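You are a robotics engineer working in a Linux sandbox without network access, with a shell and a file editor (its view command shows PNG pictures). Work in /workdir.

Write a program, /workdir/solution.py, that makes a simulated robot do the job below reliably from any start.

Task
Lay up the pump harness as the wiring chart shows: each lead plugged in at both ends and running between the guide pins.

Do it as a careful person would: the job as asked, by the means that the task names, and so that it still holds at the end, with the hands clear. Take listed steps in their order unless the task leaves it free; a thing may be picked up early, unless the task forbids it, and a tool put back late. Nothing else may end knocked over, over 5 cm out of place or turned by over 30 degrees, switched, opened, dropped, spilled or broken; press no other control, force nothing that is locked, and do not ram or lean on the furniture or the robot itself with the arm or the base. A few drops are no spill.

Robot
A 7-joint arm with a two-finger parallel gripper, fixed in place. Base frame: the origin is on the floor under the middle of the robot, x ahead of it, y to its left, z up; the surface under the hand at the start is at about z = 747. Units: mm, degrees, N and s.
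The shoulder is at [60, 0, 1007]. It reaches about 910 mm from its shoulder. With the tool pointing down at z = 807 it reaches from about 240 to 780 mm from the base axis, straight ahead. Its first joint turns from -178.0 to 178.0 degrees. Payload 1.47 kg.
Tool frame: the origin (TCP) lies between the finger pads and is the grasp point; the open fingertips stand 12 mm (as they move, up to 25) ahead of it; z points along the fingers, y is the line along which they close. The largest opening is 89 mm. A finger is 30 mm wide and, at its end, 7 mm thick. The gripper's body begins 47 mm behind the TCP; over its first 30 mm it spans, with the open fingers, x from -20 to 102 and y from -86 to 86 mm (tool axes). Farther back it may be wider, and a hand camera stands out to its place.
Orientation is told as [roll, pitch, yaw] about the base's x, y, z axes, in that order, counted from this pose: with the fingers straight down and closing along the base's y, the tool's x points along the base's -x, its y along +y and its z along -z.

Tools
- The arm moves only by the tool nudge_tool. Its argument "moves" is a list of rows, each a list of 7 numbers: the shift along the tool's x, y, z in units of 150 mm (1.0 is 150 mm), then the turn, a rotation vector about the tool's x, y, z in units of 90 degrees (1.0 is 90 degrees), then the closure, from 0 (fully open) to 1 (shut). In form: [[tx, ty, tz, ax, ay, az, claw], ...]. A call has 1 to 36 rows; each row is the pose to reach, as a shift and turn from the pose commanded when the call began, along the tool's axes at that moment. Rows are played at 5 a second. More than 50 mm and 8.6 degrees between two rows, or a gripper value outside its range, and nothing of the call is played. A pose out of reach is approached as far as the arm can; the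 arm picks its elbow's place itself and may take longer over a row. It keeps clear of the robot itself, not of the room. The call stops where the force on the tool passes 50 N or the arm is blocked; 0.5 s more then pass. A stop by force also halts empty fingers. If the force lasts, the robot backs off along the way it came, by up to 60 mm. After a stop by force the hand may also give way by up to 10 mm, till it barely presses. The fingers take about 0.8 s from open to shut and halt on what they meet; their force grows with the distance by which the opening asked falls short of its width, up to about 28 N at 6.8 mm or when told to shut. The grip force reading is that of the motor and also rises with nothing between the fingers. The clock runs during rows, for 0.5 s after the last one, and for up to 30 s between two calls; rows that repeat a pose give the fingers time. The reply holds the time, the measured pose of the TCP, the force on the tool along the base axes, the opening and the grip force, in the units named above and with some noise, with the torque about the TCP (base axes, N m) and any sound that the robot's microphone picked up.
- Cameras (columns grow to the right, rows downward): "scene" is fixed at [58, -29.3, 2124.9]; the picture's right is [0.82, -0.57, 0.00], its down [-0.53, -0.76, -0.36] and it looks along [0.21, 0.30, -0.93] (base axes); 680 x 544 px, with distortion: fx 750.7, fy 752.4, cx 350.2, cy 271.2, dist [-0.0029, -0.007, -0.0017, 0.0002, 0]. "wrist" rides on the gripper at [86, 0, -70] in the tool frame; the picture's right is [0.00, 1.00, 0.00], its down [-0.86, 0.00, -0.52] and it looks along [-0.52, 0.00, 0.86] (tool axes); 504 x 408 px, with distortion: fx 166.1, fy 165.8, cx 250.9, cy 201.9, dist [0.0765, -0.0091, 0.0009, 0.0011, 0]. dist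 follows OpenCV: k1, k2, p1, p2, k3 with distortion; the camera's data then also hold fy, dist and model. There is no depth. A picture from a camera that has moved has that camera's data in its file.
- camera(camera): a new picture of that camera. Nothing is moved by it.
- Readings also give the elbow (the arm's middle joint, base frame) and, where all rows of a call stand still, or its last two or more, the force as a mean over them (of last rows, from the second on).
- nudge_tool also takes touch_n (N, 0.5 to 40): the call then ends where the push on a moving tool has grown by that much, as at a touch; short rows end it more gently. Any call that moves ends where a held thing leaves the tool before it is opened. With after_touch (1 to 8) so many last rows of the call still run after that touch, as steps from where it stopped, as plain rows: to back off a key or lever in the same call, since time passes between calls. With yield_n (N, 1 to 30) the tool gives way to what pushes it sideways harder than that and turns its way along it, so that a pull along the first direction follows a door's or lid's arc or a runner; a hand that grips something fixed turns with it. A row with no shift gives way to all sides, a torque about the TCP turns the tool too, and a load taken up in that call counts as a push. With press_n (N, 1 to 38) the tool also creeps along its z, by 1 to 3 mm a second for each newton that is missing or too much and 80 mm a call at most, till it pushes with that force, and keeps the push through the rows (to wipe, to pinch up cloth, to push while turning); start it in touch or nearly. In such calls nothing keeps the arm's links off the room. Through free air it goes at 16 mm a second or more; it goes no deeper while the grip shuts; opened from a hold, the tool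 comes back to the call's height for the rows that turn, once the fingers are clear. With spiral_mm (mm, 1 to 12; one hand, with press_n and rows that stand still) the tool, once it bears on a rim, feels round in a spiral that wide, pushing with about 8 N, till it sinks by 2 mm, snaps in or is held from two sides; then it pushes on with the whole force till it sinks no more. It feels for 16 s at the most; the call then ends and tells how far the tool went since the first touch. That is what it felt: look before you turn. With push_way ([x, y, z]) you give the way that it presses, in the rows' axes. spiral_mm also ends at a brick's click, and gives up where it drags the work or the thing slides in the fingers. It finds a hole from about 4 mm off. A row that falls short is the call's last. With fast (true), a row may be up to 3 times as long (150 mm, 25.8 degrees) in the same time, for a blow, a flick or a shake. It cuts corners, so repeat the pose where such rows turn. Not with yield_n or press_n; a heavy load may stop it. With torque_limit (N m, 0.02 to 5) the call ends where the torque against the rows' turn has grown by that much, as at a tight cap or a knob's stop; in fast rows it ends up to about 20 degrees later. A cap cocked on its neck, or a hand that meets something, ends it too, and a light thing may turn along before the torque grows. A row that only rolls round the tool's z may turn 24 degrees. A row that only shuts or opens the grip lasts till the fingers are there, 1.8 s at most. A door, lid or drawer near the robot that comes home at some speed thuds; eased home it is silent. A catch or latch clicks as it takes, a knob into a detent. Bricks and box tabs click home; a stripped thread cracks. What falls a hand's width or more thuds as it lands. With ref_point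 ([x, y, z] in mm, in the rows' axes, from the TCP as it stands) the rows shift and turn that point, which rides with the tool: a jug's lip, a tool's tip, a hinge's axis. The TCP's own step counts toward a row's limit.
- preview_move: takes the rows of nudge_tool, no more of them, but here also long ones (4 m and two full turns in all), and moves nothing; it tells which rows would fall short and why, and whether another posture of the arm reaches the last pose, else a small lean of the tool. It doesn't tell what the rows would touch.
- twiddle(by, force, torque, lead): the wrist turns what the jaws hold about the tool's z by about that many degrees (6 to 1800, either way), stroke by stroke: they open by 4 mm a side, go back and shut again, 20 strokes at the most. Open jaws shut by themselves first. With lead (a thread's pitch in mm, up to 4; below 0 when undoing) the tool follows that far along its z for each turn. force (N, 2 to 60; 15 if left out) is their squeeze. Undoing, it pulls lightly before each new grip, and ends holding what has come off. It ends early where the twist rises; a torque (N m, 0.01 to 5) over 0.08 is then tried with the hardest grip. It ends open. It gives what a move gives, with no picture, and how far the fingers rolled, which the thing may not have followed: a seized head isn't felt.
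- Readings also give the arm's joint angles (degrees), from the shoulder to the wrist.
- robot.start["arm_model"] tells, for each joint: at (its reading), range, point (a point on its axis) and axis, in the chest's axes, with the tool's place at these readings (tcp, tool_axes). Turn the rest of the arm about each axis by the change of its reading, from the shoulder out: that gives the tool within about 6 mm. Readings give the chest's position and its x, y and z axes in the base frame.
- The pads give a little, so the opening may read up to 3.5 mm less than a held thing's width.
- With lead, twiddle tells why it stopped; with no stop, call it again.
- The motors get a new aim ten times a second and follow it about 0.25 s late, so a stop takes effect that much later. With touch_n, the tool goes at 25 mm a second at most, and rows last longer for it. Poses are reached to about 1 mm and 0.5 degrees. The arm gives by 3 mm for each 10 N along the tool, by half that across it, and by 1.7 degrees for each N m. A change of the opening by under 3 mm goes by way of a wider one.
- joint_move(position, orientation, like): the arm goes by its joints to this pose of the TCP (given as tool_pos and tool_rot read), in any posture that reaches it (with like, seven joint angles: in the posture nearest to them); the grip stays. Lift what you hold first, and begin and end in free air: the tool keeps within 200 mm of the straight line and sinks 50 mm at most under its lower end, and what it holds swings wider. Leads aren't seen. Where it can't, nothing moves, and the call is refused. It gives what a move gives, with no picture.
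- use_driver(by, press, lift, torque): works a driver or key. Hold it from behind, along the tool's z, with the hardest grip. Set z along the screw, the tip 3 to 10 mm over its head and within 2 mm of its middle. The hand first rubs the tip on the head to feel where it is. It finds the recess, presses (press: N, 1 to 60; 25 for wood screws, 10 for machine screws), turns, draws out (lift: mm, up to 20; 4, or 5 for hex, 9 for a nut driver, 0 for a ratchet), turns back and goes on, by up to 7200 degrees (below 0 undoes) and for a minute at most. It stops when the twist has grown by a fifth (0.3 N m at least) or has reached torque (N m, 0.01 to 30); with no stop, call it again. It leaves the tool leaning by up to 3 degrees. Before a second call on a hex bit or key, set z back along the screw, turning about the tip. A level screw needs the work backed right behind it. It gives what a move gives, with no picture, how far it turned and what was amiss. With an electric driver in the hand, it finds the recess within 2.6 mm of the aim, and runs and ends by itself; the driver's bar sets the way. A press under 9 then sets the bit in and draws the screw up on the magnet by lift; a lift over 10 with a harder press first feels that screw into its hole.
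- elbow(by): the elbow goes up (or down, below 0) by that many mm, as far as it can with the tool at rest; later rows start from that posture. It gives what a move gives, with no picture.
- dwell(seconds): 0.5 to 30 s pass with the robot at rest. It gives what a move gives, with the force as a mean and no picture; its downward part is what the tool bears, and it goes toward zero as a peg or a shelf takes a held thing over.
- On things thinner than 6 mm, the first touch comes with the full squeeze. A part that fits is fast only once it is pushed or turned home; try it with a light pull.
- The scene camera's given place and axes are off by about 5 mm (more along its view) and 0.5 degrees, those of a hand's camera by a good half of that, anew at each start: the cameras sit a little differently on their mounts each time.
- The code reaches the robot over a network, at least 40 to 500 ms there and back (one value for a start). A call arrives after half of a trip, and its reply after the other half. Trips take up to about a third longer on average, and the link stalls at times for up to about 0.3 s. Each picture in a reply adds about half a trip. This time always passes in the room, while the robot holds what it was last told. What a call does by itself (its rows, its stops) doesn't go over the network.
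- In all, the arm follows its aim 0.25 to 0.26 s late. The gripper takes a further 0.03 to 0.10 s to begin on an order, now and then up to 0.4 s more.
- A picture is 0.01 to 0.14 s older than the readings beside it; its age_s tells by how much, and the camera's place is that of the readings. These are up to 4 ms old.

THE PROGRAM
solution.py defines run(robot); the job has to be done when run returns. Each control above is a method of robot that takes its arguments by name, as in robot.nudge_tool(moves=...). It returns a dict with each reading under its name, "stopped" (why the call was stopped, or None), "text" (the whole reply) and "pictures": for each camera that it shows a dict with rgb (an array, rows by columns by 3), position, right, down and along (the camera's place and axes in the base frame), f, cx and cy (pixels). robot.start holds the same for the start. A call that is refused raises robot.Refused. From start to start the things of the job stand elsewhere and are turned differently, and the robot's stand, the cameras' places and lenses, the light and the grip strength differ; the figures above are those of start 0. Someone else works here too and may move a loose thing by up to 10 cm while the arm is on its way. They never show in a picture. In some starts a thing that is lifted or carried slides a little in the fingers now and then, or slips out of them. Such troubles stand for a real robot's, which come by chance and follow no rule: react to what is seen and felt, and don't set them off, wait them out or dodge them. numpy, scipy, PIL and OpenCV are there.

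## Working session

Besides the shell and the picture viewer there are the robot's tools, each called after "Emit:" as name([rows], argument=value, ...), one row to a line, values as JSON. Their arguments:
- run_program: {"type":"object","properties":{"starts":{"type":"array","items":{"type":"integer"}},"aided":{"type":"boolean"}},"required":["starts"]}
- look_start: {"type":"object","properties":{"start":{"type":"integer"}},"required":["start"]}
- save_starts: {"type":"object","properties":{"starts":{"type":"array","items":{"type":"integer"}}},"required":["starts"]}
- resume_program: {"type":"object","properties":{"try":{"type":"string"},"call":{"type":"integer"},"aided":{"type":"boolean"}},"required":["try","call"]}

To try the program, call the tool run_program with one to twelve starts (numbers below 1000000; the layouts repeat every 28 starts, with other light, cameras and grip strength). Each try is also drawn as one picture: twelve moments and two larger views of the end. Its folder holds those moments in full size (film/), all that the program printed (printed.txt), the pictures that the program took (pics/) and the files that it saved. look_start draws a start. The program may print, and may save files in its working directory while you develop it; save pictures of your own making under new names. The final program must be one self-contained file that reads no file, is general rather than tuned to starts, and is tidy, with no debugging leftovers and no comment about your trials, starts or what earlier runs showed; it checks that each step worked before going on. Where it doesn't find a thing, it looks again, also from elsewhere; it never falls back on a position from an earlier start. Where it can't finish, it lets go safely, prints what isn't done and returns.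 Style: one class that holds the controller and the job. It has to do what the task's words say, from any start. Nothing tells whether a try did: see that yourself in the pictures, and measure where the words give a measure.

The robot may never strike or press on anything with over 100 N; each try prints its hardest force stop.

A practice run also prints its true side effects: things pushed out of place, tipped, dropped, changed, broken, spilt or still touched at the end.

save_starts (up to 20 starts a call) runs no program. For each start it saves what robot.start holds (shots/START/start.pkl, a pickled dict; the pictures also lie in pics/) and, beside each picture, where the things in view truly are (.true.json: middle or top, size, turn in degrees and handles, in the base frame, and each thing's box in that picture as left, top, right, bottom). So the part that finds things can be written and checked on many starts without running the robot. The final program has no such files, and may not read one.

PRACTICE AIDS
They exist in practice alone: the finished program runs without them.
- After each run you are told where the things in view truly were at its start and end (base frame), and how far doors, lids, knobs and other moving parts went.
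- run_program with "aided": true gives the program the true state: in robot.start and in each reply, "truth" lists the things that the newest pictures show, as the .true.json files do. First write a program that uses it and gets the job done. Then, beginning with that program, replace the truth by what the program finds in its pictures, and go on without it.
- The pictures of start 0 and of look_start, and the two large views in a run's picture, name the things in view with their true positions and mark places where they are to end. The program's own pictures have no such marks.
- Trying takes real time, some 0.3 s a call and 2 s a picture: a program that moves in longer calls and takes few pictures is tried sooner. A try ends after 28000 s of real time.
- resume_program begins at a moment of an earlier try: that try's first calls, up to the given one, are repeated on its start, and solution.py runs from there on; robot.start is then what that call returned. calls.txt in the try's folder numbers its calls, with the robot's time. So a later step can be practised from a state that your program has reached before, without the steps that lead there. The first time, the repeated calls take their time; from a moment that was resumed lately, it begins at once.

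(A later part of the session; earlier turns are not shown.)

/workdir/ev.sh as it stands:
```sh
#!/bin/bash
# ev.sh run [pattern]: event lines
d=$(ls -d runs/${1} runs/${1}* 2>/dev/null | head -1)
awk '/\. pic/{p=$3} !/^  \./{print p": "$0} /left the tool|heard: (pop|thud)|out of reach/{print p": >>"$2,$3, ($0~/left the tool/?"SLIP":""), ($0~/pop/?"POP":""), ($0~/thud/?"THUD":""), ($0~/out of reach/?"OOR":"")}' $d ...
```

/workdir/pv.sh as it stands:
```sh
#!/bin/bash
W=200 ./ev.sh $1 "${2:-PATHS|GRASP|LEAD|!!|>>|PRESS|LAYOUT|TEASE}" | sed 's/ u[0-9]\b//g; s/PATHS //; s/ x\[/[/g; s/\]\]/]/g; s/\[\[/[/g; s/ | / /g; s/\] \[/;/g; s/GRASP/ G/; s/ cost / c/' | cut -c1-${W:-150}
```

```bash
cd /workdir; ls; cat bd.sh; ./pv.sh 029_start36; ./ev.sh 029_start36 | tail -80
```

```text
__pycache__
bd.sh
cs.py
data
dv.py
e1.py
e2.py
e3.py
e4.py
e5.py
e6.py
e7.py
ed.py
ev.sh
kin.py
lg.sh
lib0.py
lib1.py
log.txt
m1.py
mk.sh
mock.py
ms.py
pics
pp.py
pr.sh
pv.sh
rs.py
runs
sh.py
shots
solution.py
src
src_v1
src_v2
src_v3
src_v4
src_v5
start0
t1.py
t10.py
t11.py
t12.py
t13.py
t14.py
t15.py
t16.py
t17.py
t18.py
t19.py
t2.py
t20.py
t21.py
t22.py
t23.py
t24.py
t25.py
t26.py
t27.py
t3.py
t4.py
t5.py
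t6.py
t7.py
t8.py
t9.py
tile.py
unit.py
v
vw.py
x1.py
zoom.py
#!/bin/bash
cd /workdir
if [ "$1" = final ]; then cat src/p[1-9]*.py | grep -v 'self\.debug_' > solution.py; else cat src/p[1-9]*.py src/dev.py > solution.py; fi
python3 -m py_compile solution.py
13: LEAD black
32: bla:458[64 22]
32:  G 458 218 [ 50.7 42.8 -16.2 0.9] h -31 t 0 r 0.0 c4.3
40: bla:460[6 -1]
46: LEAD yellow
60: LAYOUT False
68: LAYOUT False
81: yel:454[76 25] bla:462[6 1]
81:  G 454 236 [ 81.3 -53.4 13.5 1 ] h 54 t -12 r 0.0 c0.2
89: yel:452[7 1] bla:410[9 -18]
95: LEAD blue
114: blu:452[171 -10] yel:450[8 -1] bla:400[-1 -8]
114:  G 452 238 [171.4 -4.8 -10.7 0.7] h 92 t 8 r -24.0 c10.2
122: blu:454[3 -6] yel:454[8 4] bla:406[7 -13]
125: LEAD red
144: red:460[120 17] blu:452[3 -3] yel:458[8 5] bla:402[3 -8]
144:  G 460 216 [118.9 -22.4 6.4 1 ] h 69 t 8 r 0.0 c1.2
152: red:456[1 37] blu:448[-6 35] yel:404[7 -10] bla:416[-2 -11]
152:  G 448 196 [-38.6 20.9 47 1 ] h -39 t -25 r 0.0 c2.7
160: red:456[105 -10] blu:450[0 11] yel:408[5 -7] bla:404[-7 -7]
160:  G 456 228 [100.6 -23.7 -16.5 1 ] h 67 t 0 r 0.0 c2.0
168: red:454[4 1] blu:448[-2 4] yel:410[7 -11] bla:392[-7 -5]
168:  G 392 168 [-34.7 31.1 14.8 0.8] h -75 t -25 r 0.0 c31.4
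176: red:458[-4 10] blu:452[-6 0] yel:416[8 -12] bla:362[-13 -1]
176: LEAD green
195: red:456[-5 9] blu:450[-3 -1] yel:422[9 -15] gre:460[101 62] bla:358[-10 1]
195:  G 460 250 [128.1 31.4 64.3 0.7] h 73 t 19 r 0.0 c7.0
203: red:458[-6 8] blu:452[-2 -4] yel:420[7 -10] gre:454[9 -1] bla:360[-12 -1]
203:  G 360 144 [-12.8 37 30.7 0.9] h -82 t -25 r 0.0 c9.2
211: red:460[-3 0] blu:454[0 -4] yel:420[8 -13] gre:456[9 -2] bla:354[-6 18]
211:  G 354 144 [-3 29.5 27.9 0.9] h -86 t -16 r 0.0 c8.7
212: !! the arm was stopped (stopped in row 2: the force on the tool passed its limit at 50 N (the readings are from after the stop); the commanded po
219: red:468[-3 1] blu:456[-3 -7] yel:414[9 -15] gre:454[9 1] bla:362[-5 33]
219:  G 362 144 [-3 24.8 39.4 0.9] h -90 t -12 r 0.0 c2.7
227: red:466[-3 -4] blu:454[-4 -9] yel:408[7 -13] gre:452[8 -1] bla:350[-3 24]
234: red:458[-1 -3] blu:454[-4 -9] yel:400[7 -11] gre:452[8 -1] bla:352[-3 24]
234:  G 352 144 [-2.8 27 30.2 0.9] h -88 t -12 r 0.0 c6.0
242: red:458[-3 1] blu:456[-3 -6] yel:410[7 -13] gre:454[9 2] bla:368[-7 35]
242:  G 368 150 [-5.5 18 40 0.8] h -95 t 0 r 0.0 c31.6
250: red:464[5 -3] blu:454[-2 1] yel:408[6 -12] gre:452[9 8] bla:362[-3 23]
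250:  G 362 148 [ 0 26.5 30.6 1 ] h -90 t -15 r 0.0 c0.9
258: red:460[4 0] blu:448[-3 -2] yel:410[8 -14] gre:454[72 56] bla:356[-4 20]
258:  G 454 246 [96.4 16.4 60.7 0.8] h 45 t 25 r 0.0 c5.4
266: red:458[0 0] blu:454[0 -8] yel:410[5 -11] gre:454[8 0] bla:348[-7 15]
266:  G 348 146 [-3 26.8 25 0.9] h -92 t -16 r 0.0 c5.3
274: red:462[6 -5] blu:458[-3 -10] yel:406[9 -14] gre:452[9 11] bla:358[-3 23]
274:  G 358 146 [-3 25 29.5 0.9] h -88 t -13 r 0.0 c10.0
282: red:456[4 1] blu:454[3 -7] yel:414[9 -16] gre:456[63 58] bla:350[-7 34]
289: red:458[4 1] blu:450[-1 -1] yel:410[8 -13] gre:458[62 58] bla:352[-7 34]
289:  G 458 248 [92.8 14.9 60.8 0.8] h 36 t 25 r 0.0 c6.5
297: red:458[4 2] blu:454[2 -3] yel:412[10 -18] gre:452[63 7] bla:356[-6 35]
297:  G 356 142 [-4.3 23 41.3 0.8] h -91 t -13 r 0.0 c7.3
297: >>1188 2355s POP 
305: PRESS 1 True 0.5630444572085426
144: SEAT 1:0.0 2:0.0 3:1.0 5:1.0 A:0.0 C:1.0 D:1.0 E:1.0
144: LAY red 237
144: GRASP 460 216 [118.9 -22.4 6.4 1 ] h 69 t 8 r 0.0 cost 1.2
152: PATHS red:456 x[[1 37]] u0 | blu:448 x[[-6 35]] u0 | yel:404 x[[7 -10]] u0 | bla:416 x[[-2 -11]] u0
152: SEAT 1:0.0 2:0.0 3:1.0 5:1.0 A:0.0 C:1.0 D:1.0 E:1.0
152: LAY blue 217
152: GRASP 448 196 [-38.6 20.9 47 1 ] h -39 t -25 r 0.0 cost 2.7
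160: PATHS red:456 x[[105 -10]] u0 | blu:450 x[[0 11]] u0 | yel:408 x[[5 -7]] u0 | bla:404 x[[-7 -7]] u0
160: SEAT 1:0.0 2:0.0 3:1.0 5:1.0 A:0.0 C:1.0 D:1.0 E:1.0
160: LAY red 253
160: GRASP 456 228 [100.6 -23.7 -16.5 1 ] h 67 t 0 r 0.0 cost 2.0
168: PATHS red:454 x[[4 1]] u0 | blu:448 x[[-2 4]] u0 | yel:410 x[[7 -11]] u0 | bla:392 x[[-7 -5]] u0
168: SEAT 1:0.0 2:0.0 3:1.0 5:1.0 A:0.0 C:1.0 D:1.0 E:1.0
168: LAY black 206
168: GRASP 392 168 [-34.7 31.1 14.8 0.8] h -75 t -25 r 0.0 cost 31.4
176: PATHS red:458 x[[-4 10]] u0 | blu:452 x[[-6 0]] u0 | yel:416 x[[8 -12]] u0 | bla:362 x[[-13 -1]] u0
176: SEAT 1:0.0 2:0.0 3:1.0 5:1.0 A:0.0 C:1.0 D:1.0 E:1.0
176: LEAD green
179: PLUG green fit 0.77 at [-182 362 -28] h 32 p 0
182: PLUG green fit 0.98 at [-157 325 -26] h 33 p -0
182: DEPTH 4.9 4.9 0.0 5
182: SPOT [-54 275 -28]
185: PLUG green fit 0.77 at [-64 244 -24] h -59 p 15
188: PLUG green fit 0.96 at [-65 244 -25] h -62 p 11
188: DEPTH 7 7.0 0.0 5
195: PATHS red:456 x[[-5 9]] u0 | blu:450 x[[-3 -1]] u0 | yel:422 x[[9 -15]] u0 | gre:460 x[[101 62]] u0 | bla:358 x[[-10 1]] u0
195: SEAT 1:0.0 2:0.0 3:1.0 4:0.0 5:1.0 A:0.0 B:1.0 C:1.0 D:1.0 E:1.0
195: LAY green 230
195: GRASP 460 250 [128.1 31.4 64.3 0.7] h 73 t 19 r 0.0 cost 7.0
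203: PATHS red:458 x[[-6 8]] u0 | blu:452 x[[-2 -4]] u0 | yel:420 x[[7 -10]] u0 | gre:454 x[[9 -1]] u0 | bla:360 x[[-12 -1]] u0
203: SEAT 1:0.0 2:0.0 3:1.0 4:0.0 5:1.0 A:0.0 B:1.0 C:1.0 D:1.0 E:1.0
203: LAY black 190
203: GRASP 360 144 [-12.8 37 30.7 0.9] h -82 t -25 r 0.0 cost 9.2
211: PATHS red:460 x[[-3 0]] u0 | blu:454 x[[0 -4]] u0 | yel:420 x[[8 -13]] u0 | gre:456 x[[9 -2]] u0 | bla:354 x[[-6 18]] u0
211: SEAT 1:0.0 2:0.0 3:1.0 4:0.0 5:1.0 A:0.0 B:1.0 C:1.0 D:1.0 E:1.0
211: LAY black 205
211: GRASP 354 144 [-3 29.5 27.9 0.9] h -86 t -16 r 0.0 cost 8.7
212: !! the arm was stopped (stopped in row 2: the force on the tool passed its limit at 50 N (the readings are from after the stop); the commanded pose is now the measur
219: PATHS red:468 x[[-3 1]] u0 | blu:456 x[[-3 -7]] u0 | yel:414 x[[9 -15]] u0 | gre:454 x[[9 1]] u0 | bla:362 x[[-5 33]] u0
219: SEAT 1:0.0 2:0.0 3:1.0 4:0.0 5:2.0 A:0.0 B:1.0 C:1.0 D:1.0 E:1.0
219: LAY black 173
219: GRASP 362 144 [-3 24.8 39.4 0.9] h -90 t -12 r 0.0 cost 2.7
227: PATHS red:466 x[[-3 -4]] u0 | blu:454 x[[-4 -9]] u0 | yel:408 x[[7 -13]] u0 | gre:452 x[[8 -1]] u0 | bla:350 x[[-3 24]] u0
227: SEAT 1:0.0 2:0.0 3:1.0 4:0.0 5:2.0 A:0.0 B:1.0 C:1.0 D:1.0 E:1.0
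234: PATHS red:458 x[[-1 -3]] u0 | blu:454 x[[-4 -9]] u0 | yel:400 x[[7 -11]] u0 | gre:452 x[[8 -1]] u0 | bla:352 x[[-3 24]] u0
234: SEAT 1:0.0 2:0.0 3:1.0 4:0.0 5:2.0 A:0.0 B:1.0 C:1.0 D:1.0 E:1.0
234: LAY black 186
234: GRASP 352 144 [-2.8 27 30.2 0.9] h -88 t -12 r 0.0 cost 6.0
242: PATHS red:458 x[[-3 1]] u0 | blu:456 x[[-3 -6]] u0 | yel:410 x[[7 -13]] u0 | gre:454 x[[9 2]] u0 | bla:368 x[[-7 35]] u0
242: SEAT 1:0.0 2:0.0 3:1.0 4:0.0 5:3.0 A:0.0 B:1.0 C:1.0 D:1.0 E:1.0
242: LAY black 212
242: GRASP 368 150 [-5.5 18 40 0.8] h -95 t 0 r 0.0 cost 31.6
250: PATHS red:464 x[[5 -3]] u0 | blu:454 x[[-2 1]] u0 | yel:408 x[[6 -12]] u0 | gre:452 x[[9 8]] u0 | bla:362 x[[-3 23]] u0
250: SEAT 1:0.0 2:0.0 3:1.0 4:0.0 5:3.0 A:0.0 B:1.0 C:1.0 D:1.0 E:1.0
250: LAY black 173
250: GRASP 362 148 [ 0 26.5 30.6 1 ] h -90 t -15 r 0.0 cost 0.9
258: PATHS red:460 x[[4 0]] u0 | blu:448 x[[-3 -2]] u0 | yel:410 x[[8 -14]] u0 | gre:454 x[[72 56]] u0 | bla:356 x[[-4 20]] u0
258: SEAT 1:0.0 2:0.0 3:1.0 4:0.0 5:3.0 A:0.0 B:1.0 C:1.0 D:1.0 E:1.0
258: LAY green 227
258: GRASP 454 246 [96.4 16.4 60.7 0.8] h 45 t 25 r 0.0 cost 5.4
266: PATHS red:458 x[[0 0]] u0 | blu:454 x[[0 -8]] u2 | yel:410 x[[5 -11]] u0 | gre:454 x[[8 0]] u0 | bla:348 x[[-7 15]] u0
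266: SEAT 1:0.0 2:0.0 3:1.0 4:0.0 5:3.0 A:0.0 B:1.0 C:1.0 D:1.0 E:1.0
266: LAY black 184
266: GRASP 348 146 [-3 26.8 25 0.9] h -92 t -16 r 0.0 cost 5.3
274: PATHS red:462 x[[6 -5]] u0 | blu:458 x[[-3 -10]] u0 | yel:406 x[[9 -14]] u0 | gre:452 x[[9 11]] u0 | bla:358 x[[-3 23]] u0
274: SEAT 1:0.0 2:0.0 3:1.0 4:0.0 5:4.0 A:0.0 B:1.0 C:1.0 D:1.0 E:1.0
274: LAY black 207
274: GRASP 358 146 [-3 25 29.5 0.9] h -88 t -13 r 0.0 cost 10.0
282: PATHS red:456 x[[4 1]] u0 | blu:454 x[[3 -7]] u0 | yel:414 x[[9 -16]] u0 | gre:456 x[[63 58]] u0 | bla:350 x[[-7 34]] u0
282: SEAT 1:0.0 2:0.0 3:1.0 4:0.0 5:5.0 A:0.0 B:1.0 C:1.0 D:1.0 E:1.0
289: PATHS red:458 x[[4 1]] u0 | blu:450 x[[-1 -1]] u0 | yel:410 x[[8 -13]] u0 | gre:458 x[[62 58]] u0 | bla:352 x[[-7 34]] u0
289: SEAT 1:0.0 2:0.0 3:1.0 4:0.0 5:5.0 A:0.0 B:1.0 C:1.0 D:1.0 E:1.0
289: LAY green 229
289: GRASP 458 248 [92.8 14.9 60.8 0.8] h 36 t 25 r 0.0 cost 6.5
297: PATHS red:458 x[[4 2]] u0 | blu:454 x[[2 -3]] u0 | yel:412 x[[10 -18]] u0 | gre:452 x[[63 7]] u0 | bla:356 x[[-6 35]] u0
297: SEAT 1:0.0 2:0.0 3:1.0 4:0.0 5:5.0 A:0.0 B:1.0 C:1.0 D:1.0 E:1.0
297: LAY black 188
297: GRASP 356 142 [-4.3 23 41.3 0.8] h -91 t -13 r 0.0 cost 7.3
297: >>1188 2355s POP 
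305: PRESS 1 True 0.5630444572085426
```

```bash
cd /workdir; wc -l src/*.py; cat src/p5_job.py
```

```text
   78 src/dev.py
  164 src/p1_base.py
  103 src/p2_board.py
  132 src/p3_plug.py
  138 src/p4_cable.py
  748 src/p5_job.py
 1363 total
# ---------------------------------------------------------------- hand poses

# The fingertips' place; the heading of the camera's side; the fingers' swing toward that side, and to the left.
Pose = namedtuple("Pose", "tip heading tilt roll", defaults=[0.0])

SHOULDER = np.array([60.0, 0.0, 1007.0])
WRIST = 272.0              # from the wrist's centre to the fingertips
FOLDED, STRETCHED = 215.0, 634.0           # the comfortable spans of upper arm and forearm
LEAN = 5.0                 # a plug is held at least this far off square, to keep the wrist off the table later
JAWS = 26.0                # the opening with which the hand travels and looks
CRUISE_W = 150.0
BACK_OFF = 25.0            # a plug comes down this far outside its socket
BESIDE = 19.5              # the fingers pass this far from the guide pins as they lay a cable in
HANG_W = 410.0             # a lead held by one plug at this height hangs clear of the table


def hand_axes(pose):
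    return turn("z", pose.heading) @ turn("x", pose.roll) @ turn("y", -pose.tilt) @ np.diag([1.0, -1.0, -1.0])


def shifted(pose, shift):
    return pose._replace(tip=pose.tip + shift)


def at_height(pose, z):
    return pose._replace(tip=np.r_[pose.tip[:2], z])


def plug_grip(centre, heading, pitch, depth, lean=LEAN):
    """The hand pose that holds a plug whose cable leaves it with this heading and pitch, reaching `depth` past its axis."""
    return Pose(centre + 5.5 * along(heading, pitch) - depth * along(heading, pitch + 90), heading, pitch - lean)


def wrist_of(pose):
    return pose.tip - WRIST * hand_axes(pose)[:, 2] - SHOULDER


def stretch(pose):
    """How far upper arm and forearm together have to span for this pose."""
    wrist, fingers = wrist_of(pose), hand_axes(pose)[:, 2]
    axial = wrist @ fingers
    return np.hypot(axial, np.linalg.norm(wrist - axial * fingers) - 76)


def within_reach(pose, folded=0.0):
    """Whether the wrist lies comfortably between the arm's `folded` and stretched lengths."""
    return np.hypot(*wrist_of(pose)[:2]) > 175 and folded < stretch(pose) < STRETCHED


def reachable(pose):
    """The pose, moved toward or away from the robot as far as it takes to reach it with ease."""
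    outward = unit(wrist_of(pose) * [1, 1, 0])
    poses = (shifted(pose, sign * size * outward) for size in range(0, 300, 10) for sign in (1, -1))
    return next((moved for moved in poses if within_reach(moved, FOLDED)), pose)


def backed(pose, distance):
    return shifted(pose, -distance * hand_axes(pose)[:, 2])


def off_chart(board, pose):
    """Whether the gripper's body keeps clear of the chart that leans behind the board."""
    corners = to_board(board, pose.tip + grid([-20, 102], [-90, 90], [-72]).reshape(-1, 3) @ hand_axes(pose).T)
    return (corners[:, 0] < 207 + .35 * corners[:, 2]).all()


def leant(board, pose, tilts=(0,), placed=lambda pose: pose, folded=0.0):
    """The pose, `placed`, with the hand leant as little as it takes to reach it and to keep off the chart."""
    leans = sorted(grid(tilts, np.arange(-30, 31, 2.0)).reshape(-1, 2), key=np.linalg.norm)
    poses = [placed(pose._replace(tilt=pose.tilt + tilt, roll=roll)) for tilt, roll in leans]
    return (next((pose for pose in poses if off_chart(board, pose) and within_reach(pose, folded)), None)
            or next(filter(within_reach, poses), poses[0]))


def eyeing(board, plug, aside):
    """A hand pose, clear of the leads, from which the camera shows a plug closely and `aside` of the fingers."""
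    beyond = max(abs(to_board(board, plug.centre + aside * along(plug.heading + 90))[:2]) - [120, 170])
    height = max(plug.centre[2] + 80, board.origin[2] + (125 if beyond < 0 else 85 if beyond < 90 else 0))

    def backed_off(pose):
        axes = hand_axes(pose)
        tip = pose.tip - axes @ [20, aside, 0]
        return pose._replace(tip=tip + axes[:, 2] * (height - tip[2]) / axes[2, 2])

    return reachable(leant(board, Pose(plug.centre, plug.heading, 0.0), np.arange(-24, 25, 4.0), backed_off, FOLDED))


def clearance(board, pose, plugged, margin):
    """How far the fingers, 18 mm apart and grown by `margin`, stay above the ground, the pins and these sockets' plugs."""
    x, y = grid(np.linspace(-15 - margin, 15 + margin, 13), np.linspace(-56, 56, 57)).reshape(-1, 2).T
    z = -np.interp(abs(y) - margin, [16, 17, 20, 21, 26, 40, 55], [0, 10, 14, 40, 49, 61, 66])
    flanks = grid([-15 - margin, 15 + margin], np.linspace(-16 - margin, 16 + margin, 17), -np.arange(0, 66, 3)).reshape(-1, 3)
    points = to_board(board, pose.tip + np.vstack([np.c_[x, y, z], flanks]) @ hand_axes(pose).T)
    tall = (abs(points[:, 0]) < 19) & (abs(points[:, 1]) < 4)
    for name in plugged:
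        tall |= np.hypot(*(points - SOCKETS[name])[:, :2].T) < 7
    return (points[:, 2] - np.where(tall, PIN_TOP_W, ground(points))).min()


def unwound(heading, place):
    """The heading within half a turn of straight outward, where the wrist's last joint has room."""
    outward = heading_of(place - SHOULDER)
    return outward + wrap(heading - outward)


def plain_posture(model, pose):
    """The joint angles with which the arm reaches a pose with its elbow straight up."""
    goal = hand_axes(pose)

    def miss(joints):
        tcp, axes = np.array(model["tcp"], float), np.transpose(model["tool_axes"])
        for point, axis, angle in list(zip(model["point"], model["axis"], joints - model["at"]))[::-1]:
            spin = Rotation.from_rotvec(angle * unit(axis), degrees=True).as_matrix()
            tcp, axes = point + spin @ (tcp - point), spin @ axes
        return np.r_[tcp + SHOULDER * UP + FINGERTIP * axes[:, 2] - pose.tip, 200 * (axes - goal).ravel(), 10 * joints[2]]

    bearing = heading_of(wrist_of(pose))
    limits = np.transpose(model["range"])
    guess = np.clip([bearing, 10, 0, 110, 0, 60, bearing - unwound(pose.heading, pose.tip)], limits[0] + 1, limits[1] - 1)
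    return optimize.least_squares(miss, guess, bounds=limits, max_nfev=40).x


def way_between(start, end, stride):
    """Steps (tcp, axes) from one pose to another, bowed where the wrist would pass too near the shoulder or too far."""
    radii = [np.hypot(*wrist_of(pose)[:2]) for pose in (start, end)]
    longest = max(STRETCHED, stretch(start), stretch(end))
    steps, effort = [], [0.0]
    for share in np.linspace(0, 1, 241):
        pose = Pose(*(a + share * (b - a) for a, b in zip(start, end)))
        outward = wrist_of(pose) * [1, 1, 0]
        least = min(230, radii[0] + share * (radii[1] - radii[0]))
        bow = max(least - np.linalg.norm(outward), 0) - max(stretch(pose) - longest, 0)
        axes = hand_axes(pose)
        tcp = pose.tip + bow * unit(outward) - FINGERTIP * axes[:, 2]
        if steps:
            angle = np.linalg.norm(np.subtract(end[1:], start[1:])) / 240
            effort.append(effort[-1] + max(np.linalg.norm(tcp - steps[-1][0]) / stride, angle / 6))
        steps.append((tcp, axes))
    marks = np.linspace(0, effort[-1], int(effort[-1]) + 2)[1:-1]
    return [steps[k] for k in np.searchsorted(effort, marks)] + steps[-1:]


# ---------------------------------------------------------------- the job

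class HarnessJob:
    """Controls the arm and lays up the harness.  A step that fails its check raises RuntimeError."""

    def __init__(self, robot):
        self.robot = robot
        self.claw = 0.0
        self.board = None
        self.fix = np.zeros(6)          # the measured error of the hand camera's mounting
        self.home = set()               # sockets into which a plug has snapped
        self.laid = set()               # leads last seen to run between the pins
        self.side = {}                  # the side of the board (+1 or -1 in v) where each lead was seen
        self.depth = 0.0                # how far the fingertips reach past the axis of the held plug
        self.lean = LEAN                # how far off square the held plug is
        self.heard = set()              # "snap" as a plug goes home, "pop" as one is pulled out
        self.missed = []                # places where a cable could not be gripped
        self.surveys = 0
        self.reply = robot.start
        self.note(robot.start, adopt=True)

    # ------------------------------------------------------------ moving

    def note(self, reply, adopt):
        """Keep a reply; with `adopt`, further rows count from the measured pose."""
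        if reply is not self.reply:
            self.heard |= {sound for sound in ("snap", "pop") if re.search(rf"heard:.*\b{sound}\b", reply["text"])}
        self.reply = reply
        if adopt:
            self.tcp = np.array(reply["tool_pos"], float)
            self.axes = turn("xyz", reply["tool_rot"]) @ TOOL_DOWN

    def pose(self):
        tip = self.tcp + FINGERTIP * self.axes[:, 2]
        heading, roll = unwound(heading_of(self.axes[:, 1]) + 90, tip), -pitch_of(self.axes[:, 1])
        ahead, _, up = self.axes[:, 2] @ turn("z", heading) @ turn("x", roll)
        return Pose(tip, heading, heading_of([-up, ahead]), roll)

    def play(self, steps, **options):
        """Run through (tcp, axes) steps; returns why the arm stopped, or None."""
        for first in range(0, len(steps), 36):
            part = steps[first:first + 36]
            rows = [[*(self.axes.T @ (tcp - self.tcp) / 150).tolist(),
                     *(Rotation.from_matrix(self.axes.T @ axes).as_rotvec(degrees=True) / 90).tolist(), self.claw]
                    for tcp, axes in part]
            try:
                reply = self.robot.nudge_tool(moves=rows, **options)
            except self.robot.Refused as refusal:
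                return str(refusal)
            self.tcp, self.axes = part[-1]
            astray = np.linalg.norm(self.tcp - reply["tool_pos"]) > 6
            short = "out of reach" in reply["text"]
            self.note(reply, adopt=bool(reply["stopped"]) or "press_n" in options or astray or short)
            if reply["stopped"] or (short and astray):
                return reply["stopped"] or "out of reach"
        return None

    def steps_through(self, poses, stride):
        steps, last = [], self.pose()
        for pose in poses:
            pose = pose._replace(heading=unwound(pose.heading, pose.tip))
            steps += way_between(last, pose, stride)
            last = pose
        return steps

    def jump(self, pose):
        """Go to a pose by the joints, ending with the elbow up; returns whether the arm could."""
        axes = hand_axes(pose)
        try:
            reply = self.robot.joint_move(
                position=(pose.tip - FINGERTIP * axes[:, 2]).tolist(),
                orientation=Rotation.from_matrix(axes @ TOOL_DOWN).as_euler("xyz", degrees=True).tolist(),
                like=plain_posture(self.robot.start["arm_model"], pose).tolist())
        except self.robot.Refused:
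            return False
        self.note(reply, adopt=True)
        if reply["stopped"]:
            raise RuntimeError(f"the arm was stopped ({reply['stopped']})")
        return True

    def move(self, *poses, stride=36.0):
        """Go through these poses in free air; high up, an elbow that has drifted sideways is set right on the way."""
        steps = self.steps_through(poses, stride)
        steps += steps[-1:]
        size = -(-len(steps) // (1 + len(steps) // 15))
        for first in range(0, len(steps), size):
            swivel, bend = self.reply["joint angles"][2:4]
            if abs(swivel) > 30 and bend < 162 and self.pose().tip[2] > SOCKET_Z + CRUISE_W - 30:
                self.jump(self.pose())
            stopped = self.play(steps[first:first + size])
            if stopped:
                raise RuntimeError(f"the arm was stopped ({stopped})")

    def feel(self, *poses, limit=5.0, stride=5.0):
        """Go through these poses slowly, ending at a touch; returns how far short of the last one it ended."""
        self.note(self.reply, adopt=True)
        self.play(self.steps_through(poses, stride), touch_n=limit)
        return float(np.linalg.norm(self.pose().tip - poses[-1].tip))

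    def travel(self, pose, stride=36.0):
        """Go to a pose by way of a height that clears the board and its leads; the hand hangs down to turn far."""
        now = self.pose()
        height = max(self.board.origin[2] + CRUISE_W, min(now.tip[2], pose.tip[2]))
        steepest = 30 if abs(wrap(pose.heading - now.heading)) > 100 else 90
        vias = [at_height(end, height)._replace(tilt=min(end.tilt, steepest)) for end in (now, pose) if end.tip[2] < height - 1]
        self.move(*map(reachable, vias), pose, stride=stride)

    def face(self, bearing, heading):
        """Bring the hand to rest high over the table, in this direction from the robot."""
        pose = Pose(SHOULDER * [1, 1, 0] + 330 * along(bearing) + 1085 * UP, heading, 0.0)
        if not self.jump(pose):
            self.play(self.steps_through([pose], 30))

    def grip(self, opening):
        """Set the fingers; returns the opening that they reach."""
        claw = float(1 - opening / 89)
        if claw != self.claw:
            self.claw = claw
            self.play([(self.tcp, self.axes)] * 2)
        return self.reply["opening"]

    def on_board(self, u, v, w, heading, tilt=0.0):
        return Pose(to_base(self.board, [u, v, w]), self.board.yaw + heading, tilt)

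    def rise(self, height):
        self.move(reachable(shifted(self.pose(), height * UP)), stride=16)

    def put_down(self):
        """Lower what the fingers hold, let go and rise."""
        now = self.pose()
        over_board = (abs(to_board(self.board, now.tip)[:2]) < [135, 195]).all()
        self.feel(at_height(now, self.board.origin[2] + (PIN_TOP_W + 10 if over_board else TABLE_W + 5)), limit=4)
        self.grip(18)
        self.rise(70)
        self.grip(JAWS)

    def withdraw(self):
        """Set down what is held, draw the fingers out backward and come to rest clear of everything."""
        self.note(self.reply, adopt=True)
        if self.holds_plug() and self.pose().tip[2] > self.board.origin[2] + PIN_TOP_W + 20:
            with suppress(RuntimeError):
                self.put_down()
        self.grip(max(self.reply["opening"], 18))
        now = self.pose()
        if now.tip[2] < self.board.origin[2] + CRUISE_W - 5:
            back = shifted(now, -35 * self.axes[:, 2])
            self.play(self.steps_through([back, reachable(at_height(back, self.board.origin[2] + CRUISE_W))], 15))
        self.grip(JAWS)
        with suppress(RuntimeError):
            self.face(heading_of(self.board.origin - SHOULDER), self.board.yaw)

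    # ------------------------------------------------------------ looking

    def picture(self):
        picture = self.robot.camera(camera="wrist")["pictures"]["wrist"]
        return corrected(make_view(picture, self.reply["opening"]), self.fix)

    def look_from(self, u, v, w, heading, tilt):
< truncated lines 308-481 >
...50 ** 2 - span ** 2, 140 ** 2)))
        self.move(reachable(start), reachable(over), stride=28)

    def lay_out(self, spot, heading):
        """Set the held plug down on a spot, its cable leaving with this heading."""
        pose = leant(self.board, plug_grip(spot + 25 * UP, heading, 0, self.depth, self.lean))
        self.travel(shifted(pose, 130 * UP + 70 * along(heading)), stride=24)
        self.feel(pose, limit=4, stride=10)
        self.put_down()

    def push_home(self, name, spiral):
        """From beside the socket, set the held plug on its hole and press it in."""
        hover = self.socket_pose(name, 14.5)
        if self.feel(self.socket_pose(name, 16.5, BACK_OFF), self.socket_pose(name, 16.5)) > 4:
            return
        self.feel(hover)
        self.play([(self.tcp, self.axes)] * 3, press_n=20, spiral_mm=spiral, push_way=(-self.axes[2]).tolist())
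        if "snap" in self.heard:        # a fresh grip lets a plug that went in askew stand straight for the last push
            self.grip(16)
            self.grip(0)
        if self.holds_plug() and self.pose().tip[2] < hover.tip[2] - 8:
            self.feel(shifted(self.pose(), -7 * UP), limit=20, stride=1)

    def leave_socket(self, name):
        self.grip(20)
        self.move(self.socket_pose(name, 9, 40), stride=15)
        self.grip(JAWS)

    def press_in(self, name):
        """Grip whatever plug stands in this socket and press it fully home; notes whether there is one."""
        self.depth, self.lean = 7.0, LEAN
        self.travel(self.socket_pose(name, 9, 40))
        self.grip(22)
        self.feel(self.socket_pose(name, 6))
        self.grip(0)
        self.home.discard(name)
        if self.reply["opening"] > 10.3 and self.feel(self.socket_pose(name, -14), limit=22, stride=1) > 5:
            self.home.add(name)
        self.leave_socket(name)

    def plug_in(self, name):
        """Insert the held plug from above its socket; returns whether it snapped home."""
        self.move(self.socket_pose(name, 75, BACK_OFF), self.socket_pose(name, 50, BACK_OFF), stride=28)
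        for spiral in (5, 9):
            if not self.holds_plug():
                raise RuntimeError("the plug slipped from the fingers")
            self.heard.discard("snap")
            self.push_home(name, spiral)
            if "snap" in self.heard:
                self.home.add(name)
                self.leave_socket(name)
                return True
            self.debug_snap()
            if not self.holds_plug():
                self.leave_socket(name)
                self.press_in(name)
                return name in self.home
            self.move(shifted(self.pose(), 20 * UP), self.socket_pose(name, 40, BACK_OFF), stride=8)
        return False

    def take_cable(self, path, places, cables, price):
        """Grip a cable at the best of these places on its course: (index, 180 if the hand faces back along it, else 0)."""
        choices = []
        for awkward, k, heading, pitch, depth in holds_on(path, places, cables):
            place = path[k, :3]
            outward = heading_of(to_base(self.board, place) - SHOULDER) - self.board.yaw
            slope = np.clip(pitch, -25, 25) * ramp(place[2] - ground(place), 4, 16)
            for turned, square in ((0, slope), (180, -slope)):
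                backward = max(abs(wrap(heading + turned - outward)) - 100, 0)
                for tilt in (square, 0.0) if backward < (45 if place[0] > 100 else 20) else ():
                    pose = leant(self.board, self.on_board(*place, heading + turned, tilt), np.arange(-20, 31, 10.0),
                                 lambda pose: backed(pose, -depth))
                    blocked = max(-clearance(self.board, pose, self.home, 4), 0)
                    doubts = (sum(np.linalg.norm(place - old) < 15 for old in self.missed)
                              + (stretch(backed(pose, 30)) > STRETCHED + 5) + 3 * (not off_chart(self.board, pose)))
                    cost = awkward + 3 * blocked + 8 * doubts + (abs(pose.tilt - square) + abs(pose.roll)) / 6 + backward / 15
                    choices.append((cost + price(k, heading), k, turned, pose))
        if not choices:
            raise RuntimeError("no stretch of the cable shows well enough to grip")
        cost, k, turned, pose = min(choices, key=lambda choice: choice[0])
        self.debug_log("GRASP", 2 * len(path), 2 * k, path[k].round(1), "h", round(pose.heading - self.board.yaw), "t", round(pose.tilt), "r", pose.roll, "cost", round(cost, 1))
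        self.missed.append(path[k, :3])
        self.travel(reachable(backed(pose, max(40, 1.15 * (PIN_TOP_W + 20 - to_board(self.board, pose.tip)[2])))))
        self.grip(18)
        self.feel(backed(pose, 20), pose)
        if not 1 < self.grip(0) < 5.5:
            raise RuntimeError("the fingers did not close on the cable alone")
        self.missed.pop()
        return k, turned

    def tease_out(self, colour, plugs, spot, heading, reach):
        """Move a plug that cannot be gripped toward a clear spot, by its cable, taken about `reach` from it."""
        anchors = [SOCKETS[name] + UP * BOOT_TOP_W for name in WIRING[colour] if name in self.home]
        ends = [to_board(self.board, plug.centre + 23 * along(plug.heading, plug.pitch)) for plug in plugs[:1]] + anchors
        if not ends:
            raise RuntimeError("the lead was not found")
        middle = np.mean(ends, axis=0)[1] if plugs else -.6 * anchors[0][1]
        found = carve(self.survey(middle), self.board, middle)
        path = trace(*found[colour], *ends)
        if path is None:
            raise RuntimeError("the cable could not be followed")
        path, hidden = (path, 0) if plugs else (path[::-1], max(LEAD_LENGTH - 2 * len(path), 0))
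        others = [cells[support > .8][::3] for other, (cells, support) in found.items() if other != colour]
        self.debug_log("TEASE", reach, hidden)
        k, turned = self.take_cable(path, range(11, 110, 2), others, lambda k, _: abs(hidden + 2 * k - reach) / 8)
        tail = hidden + 2 * k

        def slack(pose):
            """The pose, drawn in toward the plug that is home as far as the cable asks."""
            for anchor in anchors:
                offset = pose.tip - to_base(self.board, anchor)
                pose = shifted(pose, -offset * max(1 - max(LEAD_LENGTH - tail - 45, 80) / np.linalg.norm(offset), 0))
            return reachable(pose)

        lifted = shifted(self.pose(), (tail + 70) * UP)._replace(roll=0.0)
        hanging = at_height(Pose(spot, heading + turned, 0.0), lifted.tip[2])
        toward = unit((to_base(self.board, anchors[0] if anchors else [0, 0, 0]) - spot) * [1, 1, 0])
        trailing = at_height(shifted(hanging, (tail + 23) * toward), self.board.origin[2] + PIN_TOP_W + 15)
        self.feel(*map(slack, (lifted, hanging, trailing)), limit=4, stride=10)
        self.put_down()

    def bring(self, colour, plug, mate, views):
        """Take a plug and carry it to above its socket; returns that socket and the lead's other one.

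        The first plug goes to the far row, which draws the lead across the board."""
        v, mate_v = to_board(self.board, [plug.centre, mate.centre])[:, 1]
        across = abs(mate_v - v) > 200 and v * np.sign(mate_v - v) < 175
        empty = self.empty_sockets(colour)
        if len(empty) == 2:
            self.side[colour] = 1 if (mate_v - v if across else v) > 0 else -1
        name = empty[-1 if self.side.get(colour, 1) > 0 else 0]
        other = WIRING[colour].replace(name, "")
        self.take(plug)
        if len(empty) == 2 and not across:
            self.drape(name, mate.centre, self.free_spot(views, colour, other, name, 420)[0])
        else:
            self.lift_over(name, other)
        return name, other

    def empty_sockets(self, colour):
        return [name for name in WIRING[colour] if name not in self.home]

    def connect(self, colour):
        """Plug in whichever ends of the lead are loose."""
        tried, reaches, laid_out = [], cycle((30, 110, 60, 170)), 0
        for _ in range(10):
            empty = self.empty_sockets(colour)
            if not empty or laid_out > 2:
                return
            try:
                plugs, views = self.seek_plugs(colour, len(empty))
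                fresh = [plug for plug in plugs if all(np.linalg.norm(plug.centre - old.centre) > 12 for old in tried)]
                if not fresh:
                    name = empty[0 if self.side.get(colour, 1) > 0 else -1]
                    spot = self.free_spot(views, colour, name, WIRING[colour].replace(name, ""))
                    stuck, tried = [old for old in tried if old.fit > .5][-1:], []
                    self.tease_out(colour, stuck if plugs else [], *spot, next(reaches))
                    continue
                plug = min(fresh, key=lambda plug: 8 * crowding(views, colour, plug.centre, plug.heading)
                           + np.linalg.norm(plug.centre - self.board.origin) / 300)
                mate = next((other for other in plugs if other is not plug), plug)
                plug = self.measure_plug(colour, plug)
                tried.append(plug)
                if plug.fit < .5:
                    continue
                name, other = self.bring(colour, plug, mate, views)
                tried = []

                # A lead that lay curled is laid out straight first, so that no twist is plugged in with it.
                way = to_base(self.board, SOCKETS[other]) - plug.centre
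                curled = other in self.home and (abs(wrap(plug.heading - heading_of(way))) > 75 or np.linalg.norm(way) < 200)
                if (curled and not laid_out) or (not self.plug_in(name) and self.holds_plug()):
                    self.debug_log("LAYOUT", curled)
                    laid_out += 1
                    self.lay_out(*self.free_spot(views, colour, name, other))
            except RuntimeError as error:
                print(f"{colour}: {error}")
                self.debug_snap()
                self.withdraw()

    # ------------------------------------------------------------ laying in

    def courses(self):
        """Check that the plugs are still home; trace every lead that has both in, from its numbered socket on."""
        views = self.survey()
        popped = "pop" in self.heard
        self.heard.discard("pop")
        for colour, names in WIRING.items():
            for name in sorted(self.home & set(names)):
                centres = to_base(self.board, SOCKETS[name] + np.outer(SEATED_W + np.arange(-2, 9, 2), UP))
                fit = plug_fit(views, colour, centres, np.tile(UP, (len(centres), 1))).max()
                if popped or fit < .12:
                    self.debug_log("PRESS", name, popped, fit)
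                    self.press_in(name)
        found = carve(views, self.board, 0)
        paths = {colour: trace(*found[colour], *(SOCKETS[name] + UP * BOOT_TOP_W for name in names))
                 for colour, names in WIRING.items() if self.home >= set(names)}
        self.debug_paths(paths)
        return paths

    def lay_in(self, colour, paths, bias):
        """Take the cable beside the point that is to lie in the guide, `bias` past its middle, and lower it between the pins."""
        path = paths[colour]
        first, second = (np.linalg.norm(SOCKETS[name]) for name in WIRING[colour])
        middle = len(path) + (first - second) / 2 + bias
        others = [course[:, :3] for other, course in paths.items() if other != colour and course is not None]
        self.debug_log("LAY", colour, round(middle))
        k, turned = self.take_cable(path, range(int(middle / 2) - 30, int(middle / 2) + 31, 2), others,
                                    lambda k, heading: abs(abs(2 * k - middle) - BESIDE) / 5 + abs(wrap(heading + 90)) / 60)
        v, heading = np.copysign(BESIDE, middle - 2 * k), turned - 90
        now = self.pose()
        lifted = at_height(now, max(self.board.origin[2] + PIN_TOP_W + 15, now.tip[2] + 8))
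        self.feel(reachable(lifted), self.on_board(0, v, PIN_TOP_W + 50, heading), limit=4, stride=10)

        # The cable is let go under the bend of the pin toward which it springs, and with room to settle there.
        if self.feel(*(self.on_board(0, v, w, heading) for w in (PIN_TOP_W + 15, -13)), limit=4) < 22:
            self.feel(shifted(self.pose(), np.copysign(8, path[int(middle / 2), 0]) * along(self.board.yaw)), limit=4)
        self.grip(44)
        self.debug_snap()
        self.rise(70)
        self.grip(JAWS)

    def route(self, rounds, height):
        """Lay in leads until all that are plugged in are seen to pass between the pins below this height."""
        tries = Counter()
        for remaining in range(rounds, -1, -1):
            try:
                paths = self.courses()
                self.laid = {colour for colour, path in paths.items() if in_guide(path, PIN_TOP_W - 5)}
                astray = [colour for colour, path in paths.items() if path is not None and not in_guide(path, height)]
                if not astray or not remaining:
                    return
                colour = min(astray, key=lambda colour: tries[colour])
                tries[colour] += 1
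                self.lay_in(colour, paths, (0, 18, -18)[(tries[colour] - 1) % 3])
            except RuntimeError as error:
                print(error)
                self.withdraw()

    # ------------------------------------------------------------ the whole job

    def lay_up(self):
        """Plug in and lay one lead after another, going over what is left up to three times."""
        for _ in range(3):
            waiting = [colour for colour in WIRING if self.empty_sockets(colour)]
            while waiting:
                begun = [colour for colour in waiting if self.home & set(WIRING[colour])]
                colour = (begun or waiting)[0] if begun or len(waiting) == 1 else self.choose_lead(waiting)
                waiting.remove(colour)
                self.debug_log("LEAD", colour)
                self.connect(colour)
                self.route(4, NECK_W + 4)
            self.route(6, NECK_W - 2)
            if len(self.laid) == len(WIRING):
                return

    def run(self):
        try:
            self.find_board()
            self.debug_log(self.board, self.fix.round(2))
            self.lay_up()
        except RuntimeError as error:
            print(error)
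        if self.board:
            self.withdraw()
        for colour in WIRING:
            if self.empty_sockets(colour):
                print(f"not done: the {colour} lead is not plugged into {' and '.join(self.empty_sockets(colour))}")
            elif colour not in self.laid:
                print(f"not done: the {colour} lead was not seen between the guide pins")
        print(f"{len(self.laid)} of {len(WIRING)} leads are plugged in and run between the guide pins")


def run(robot):
    HarnessJob(robot).run()
```

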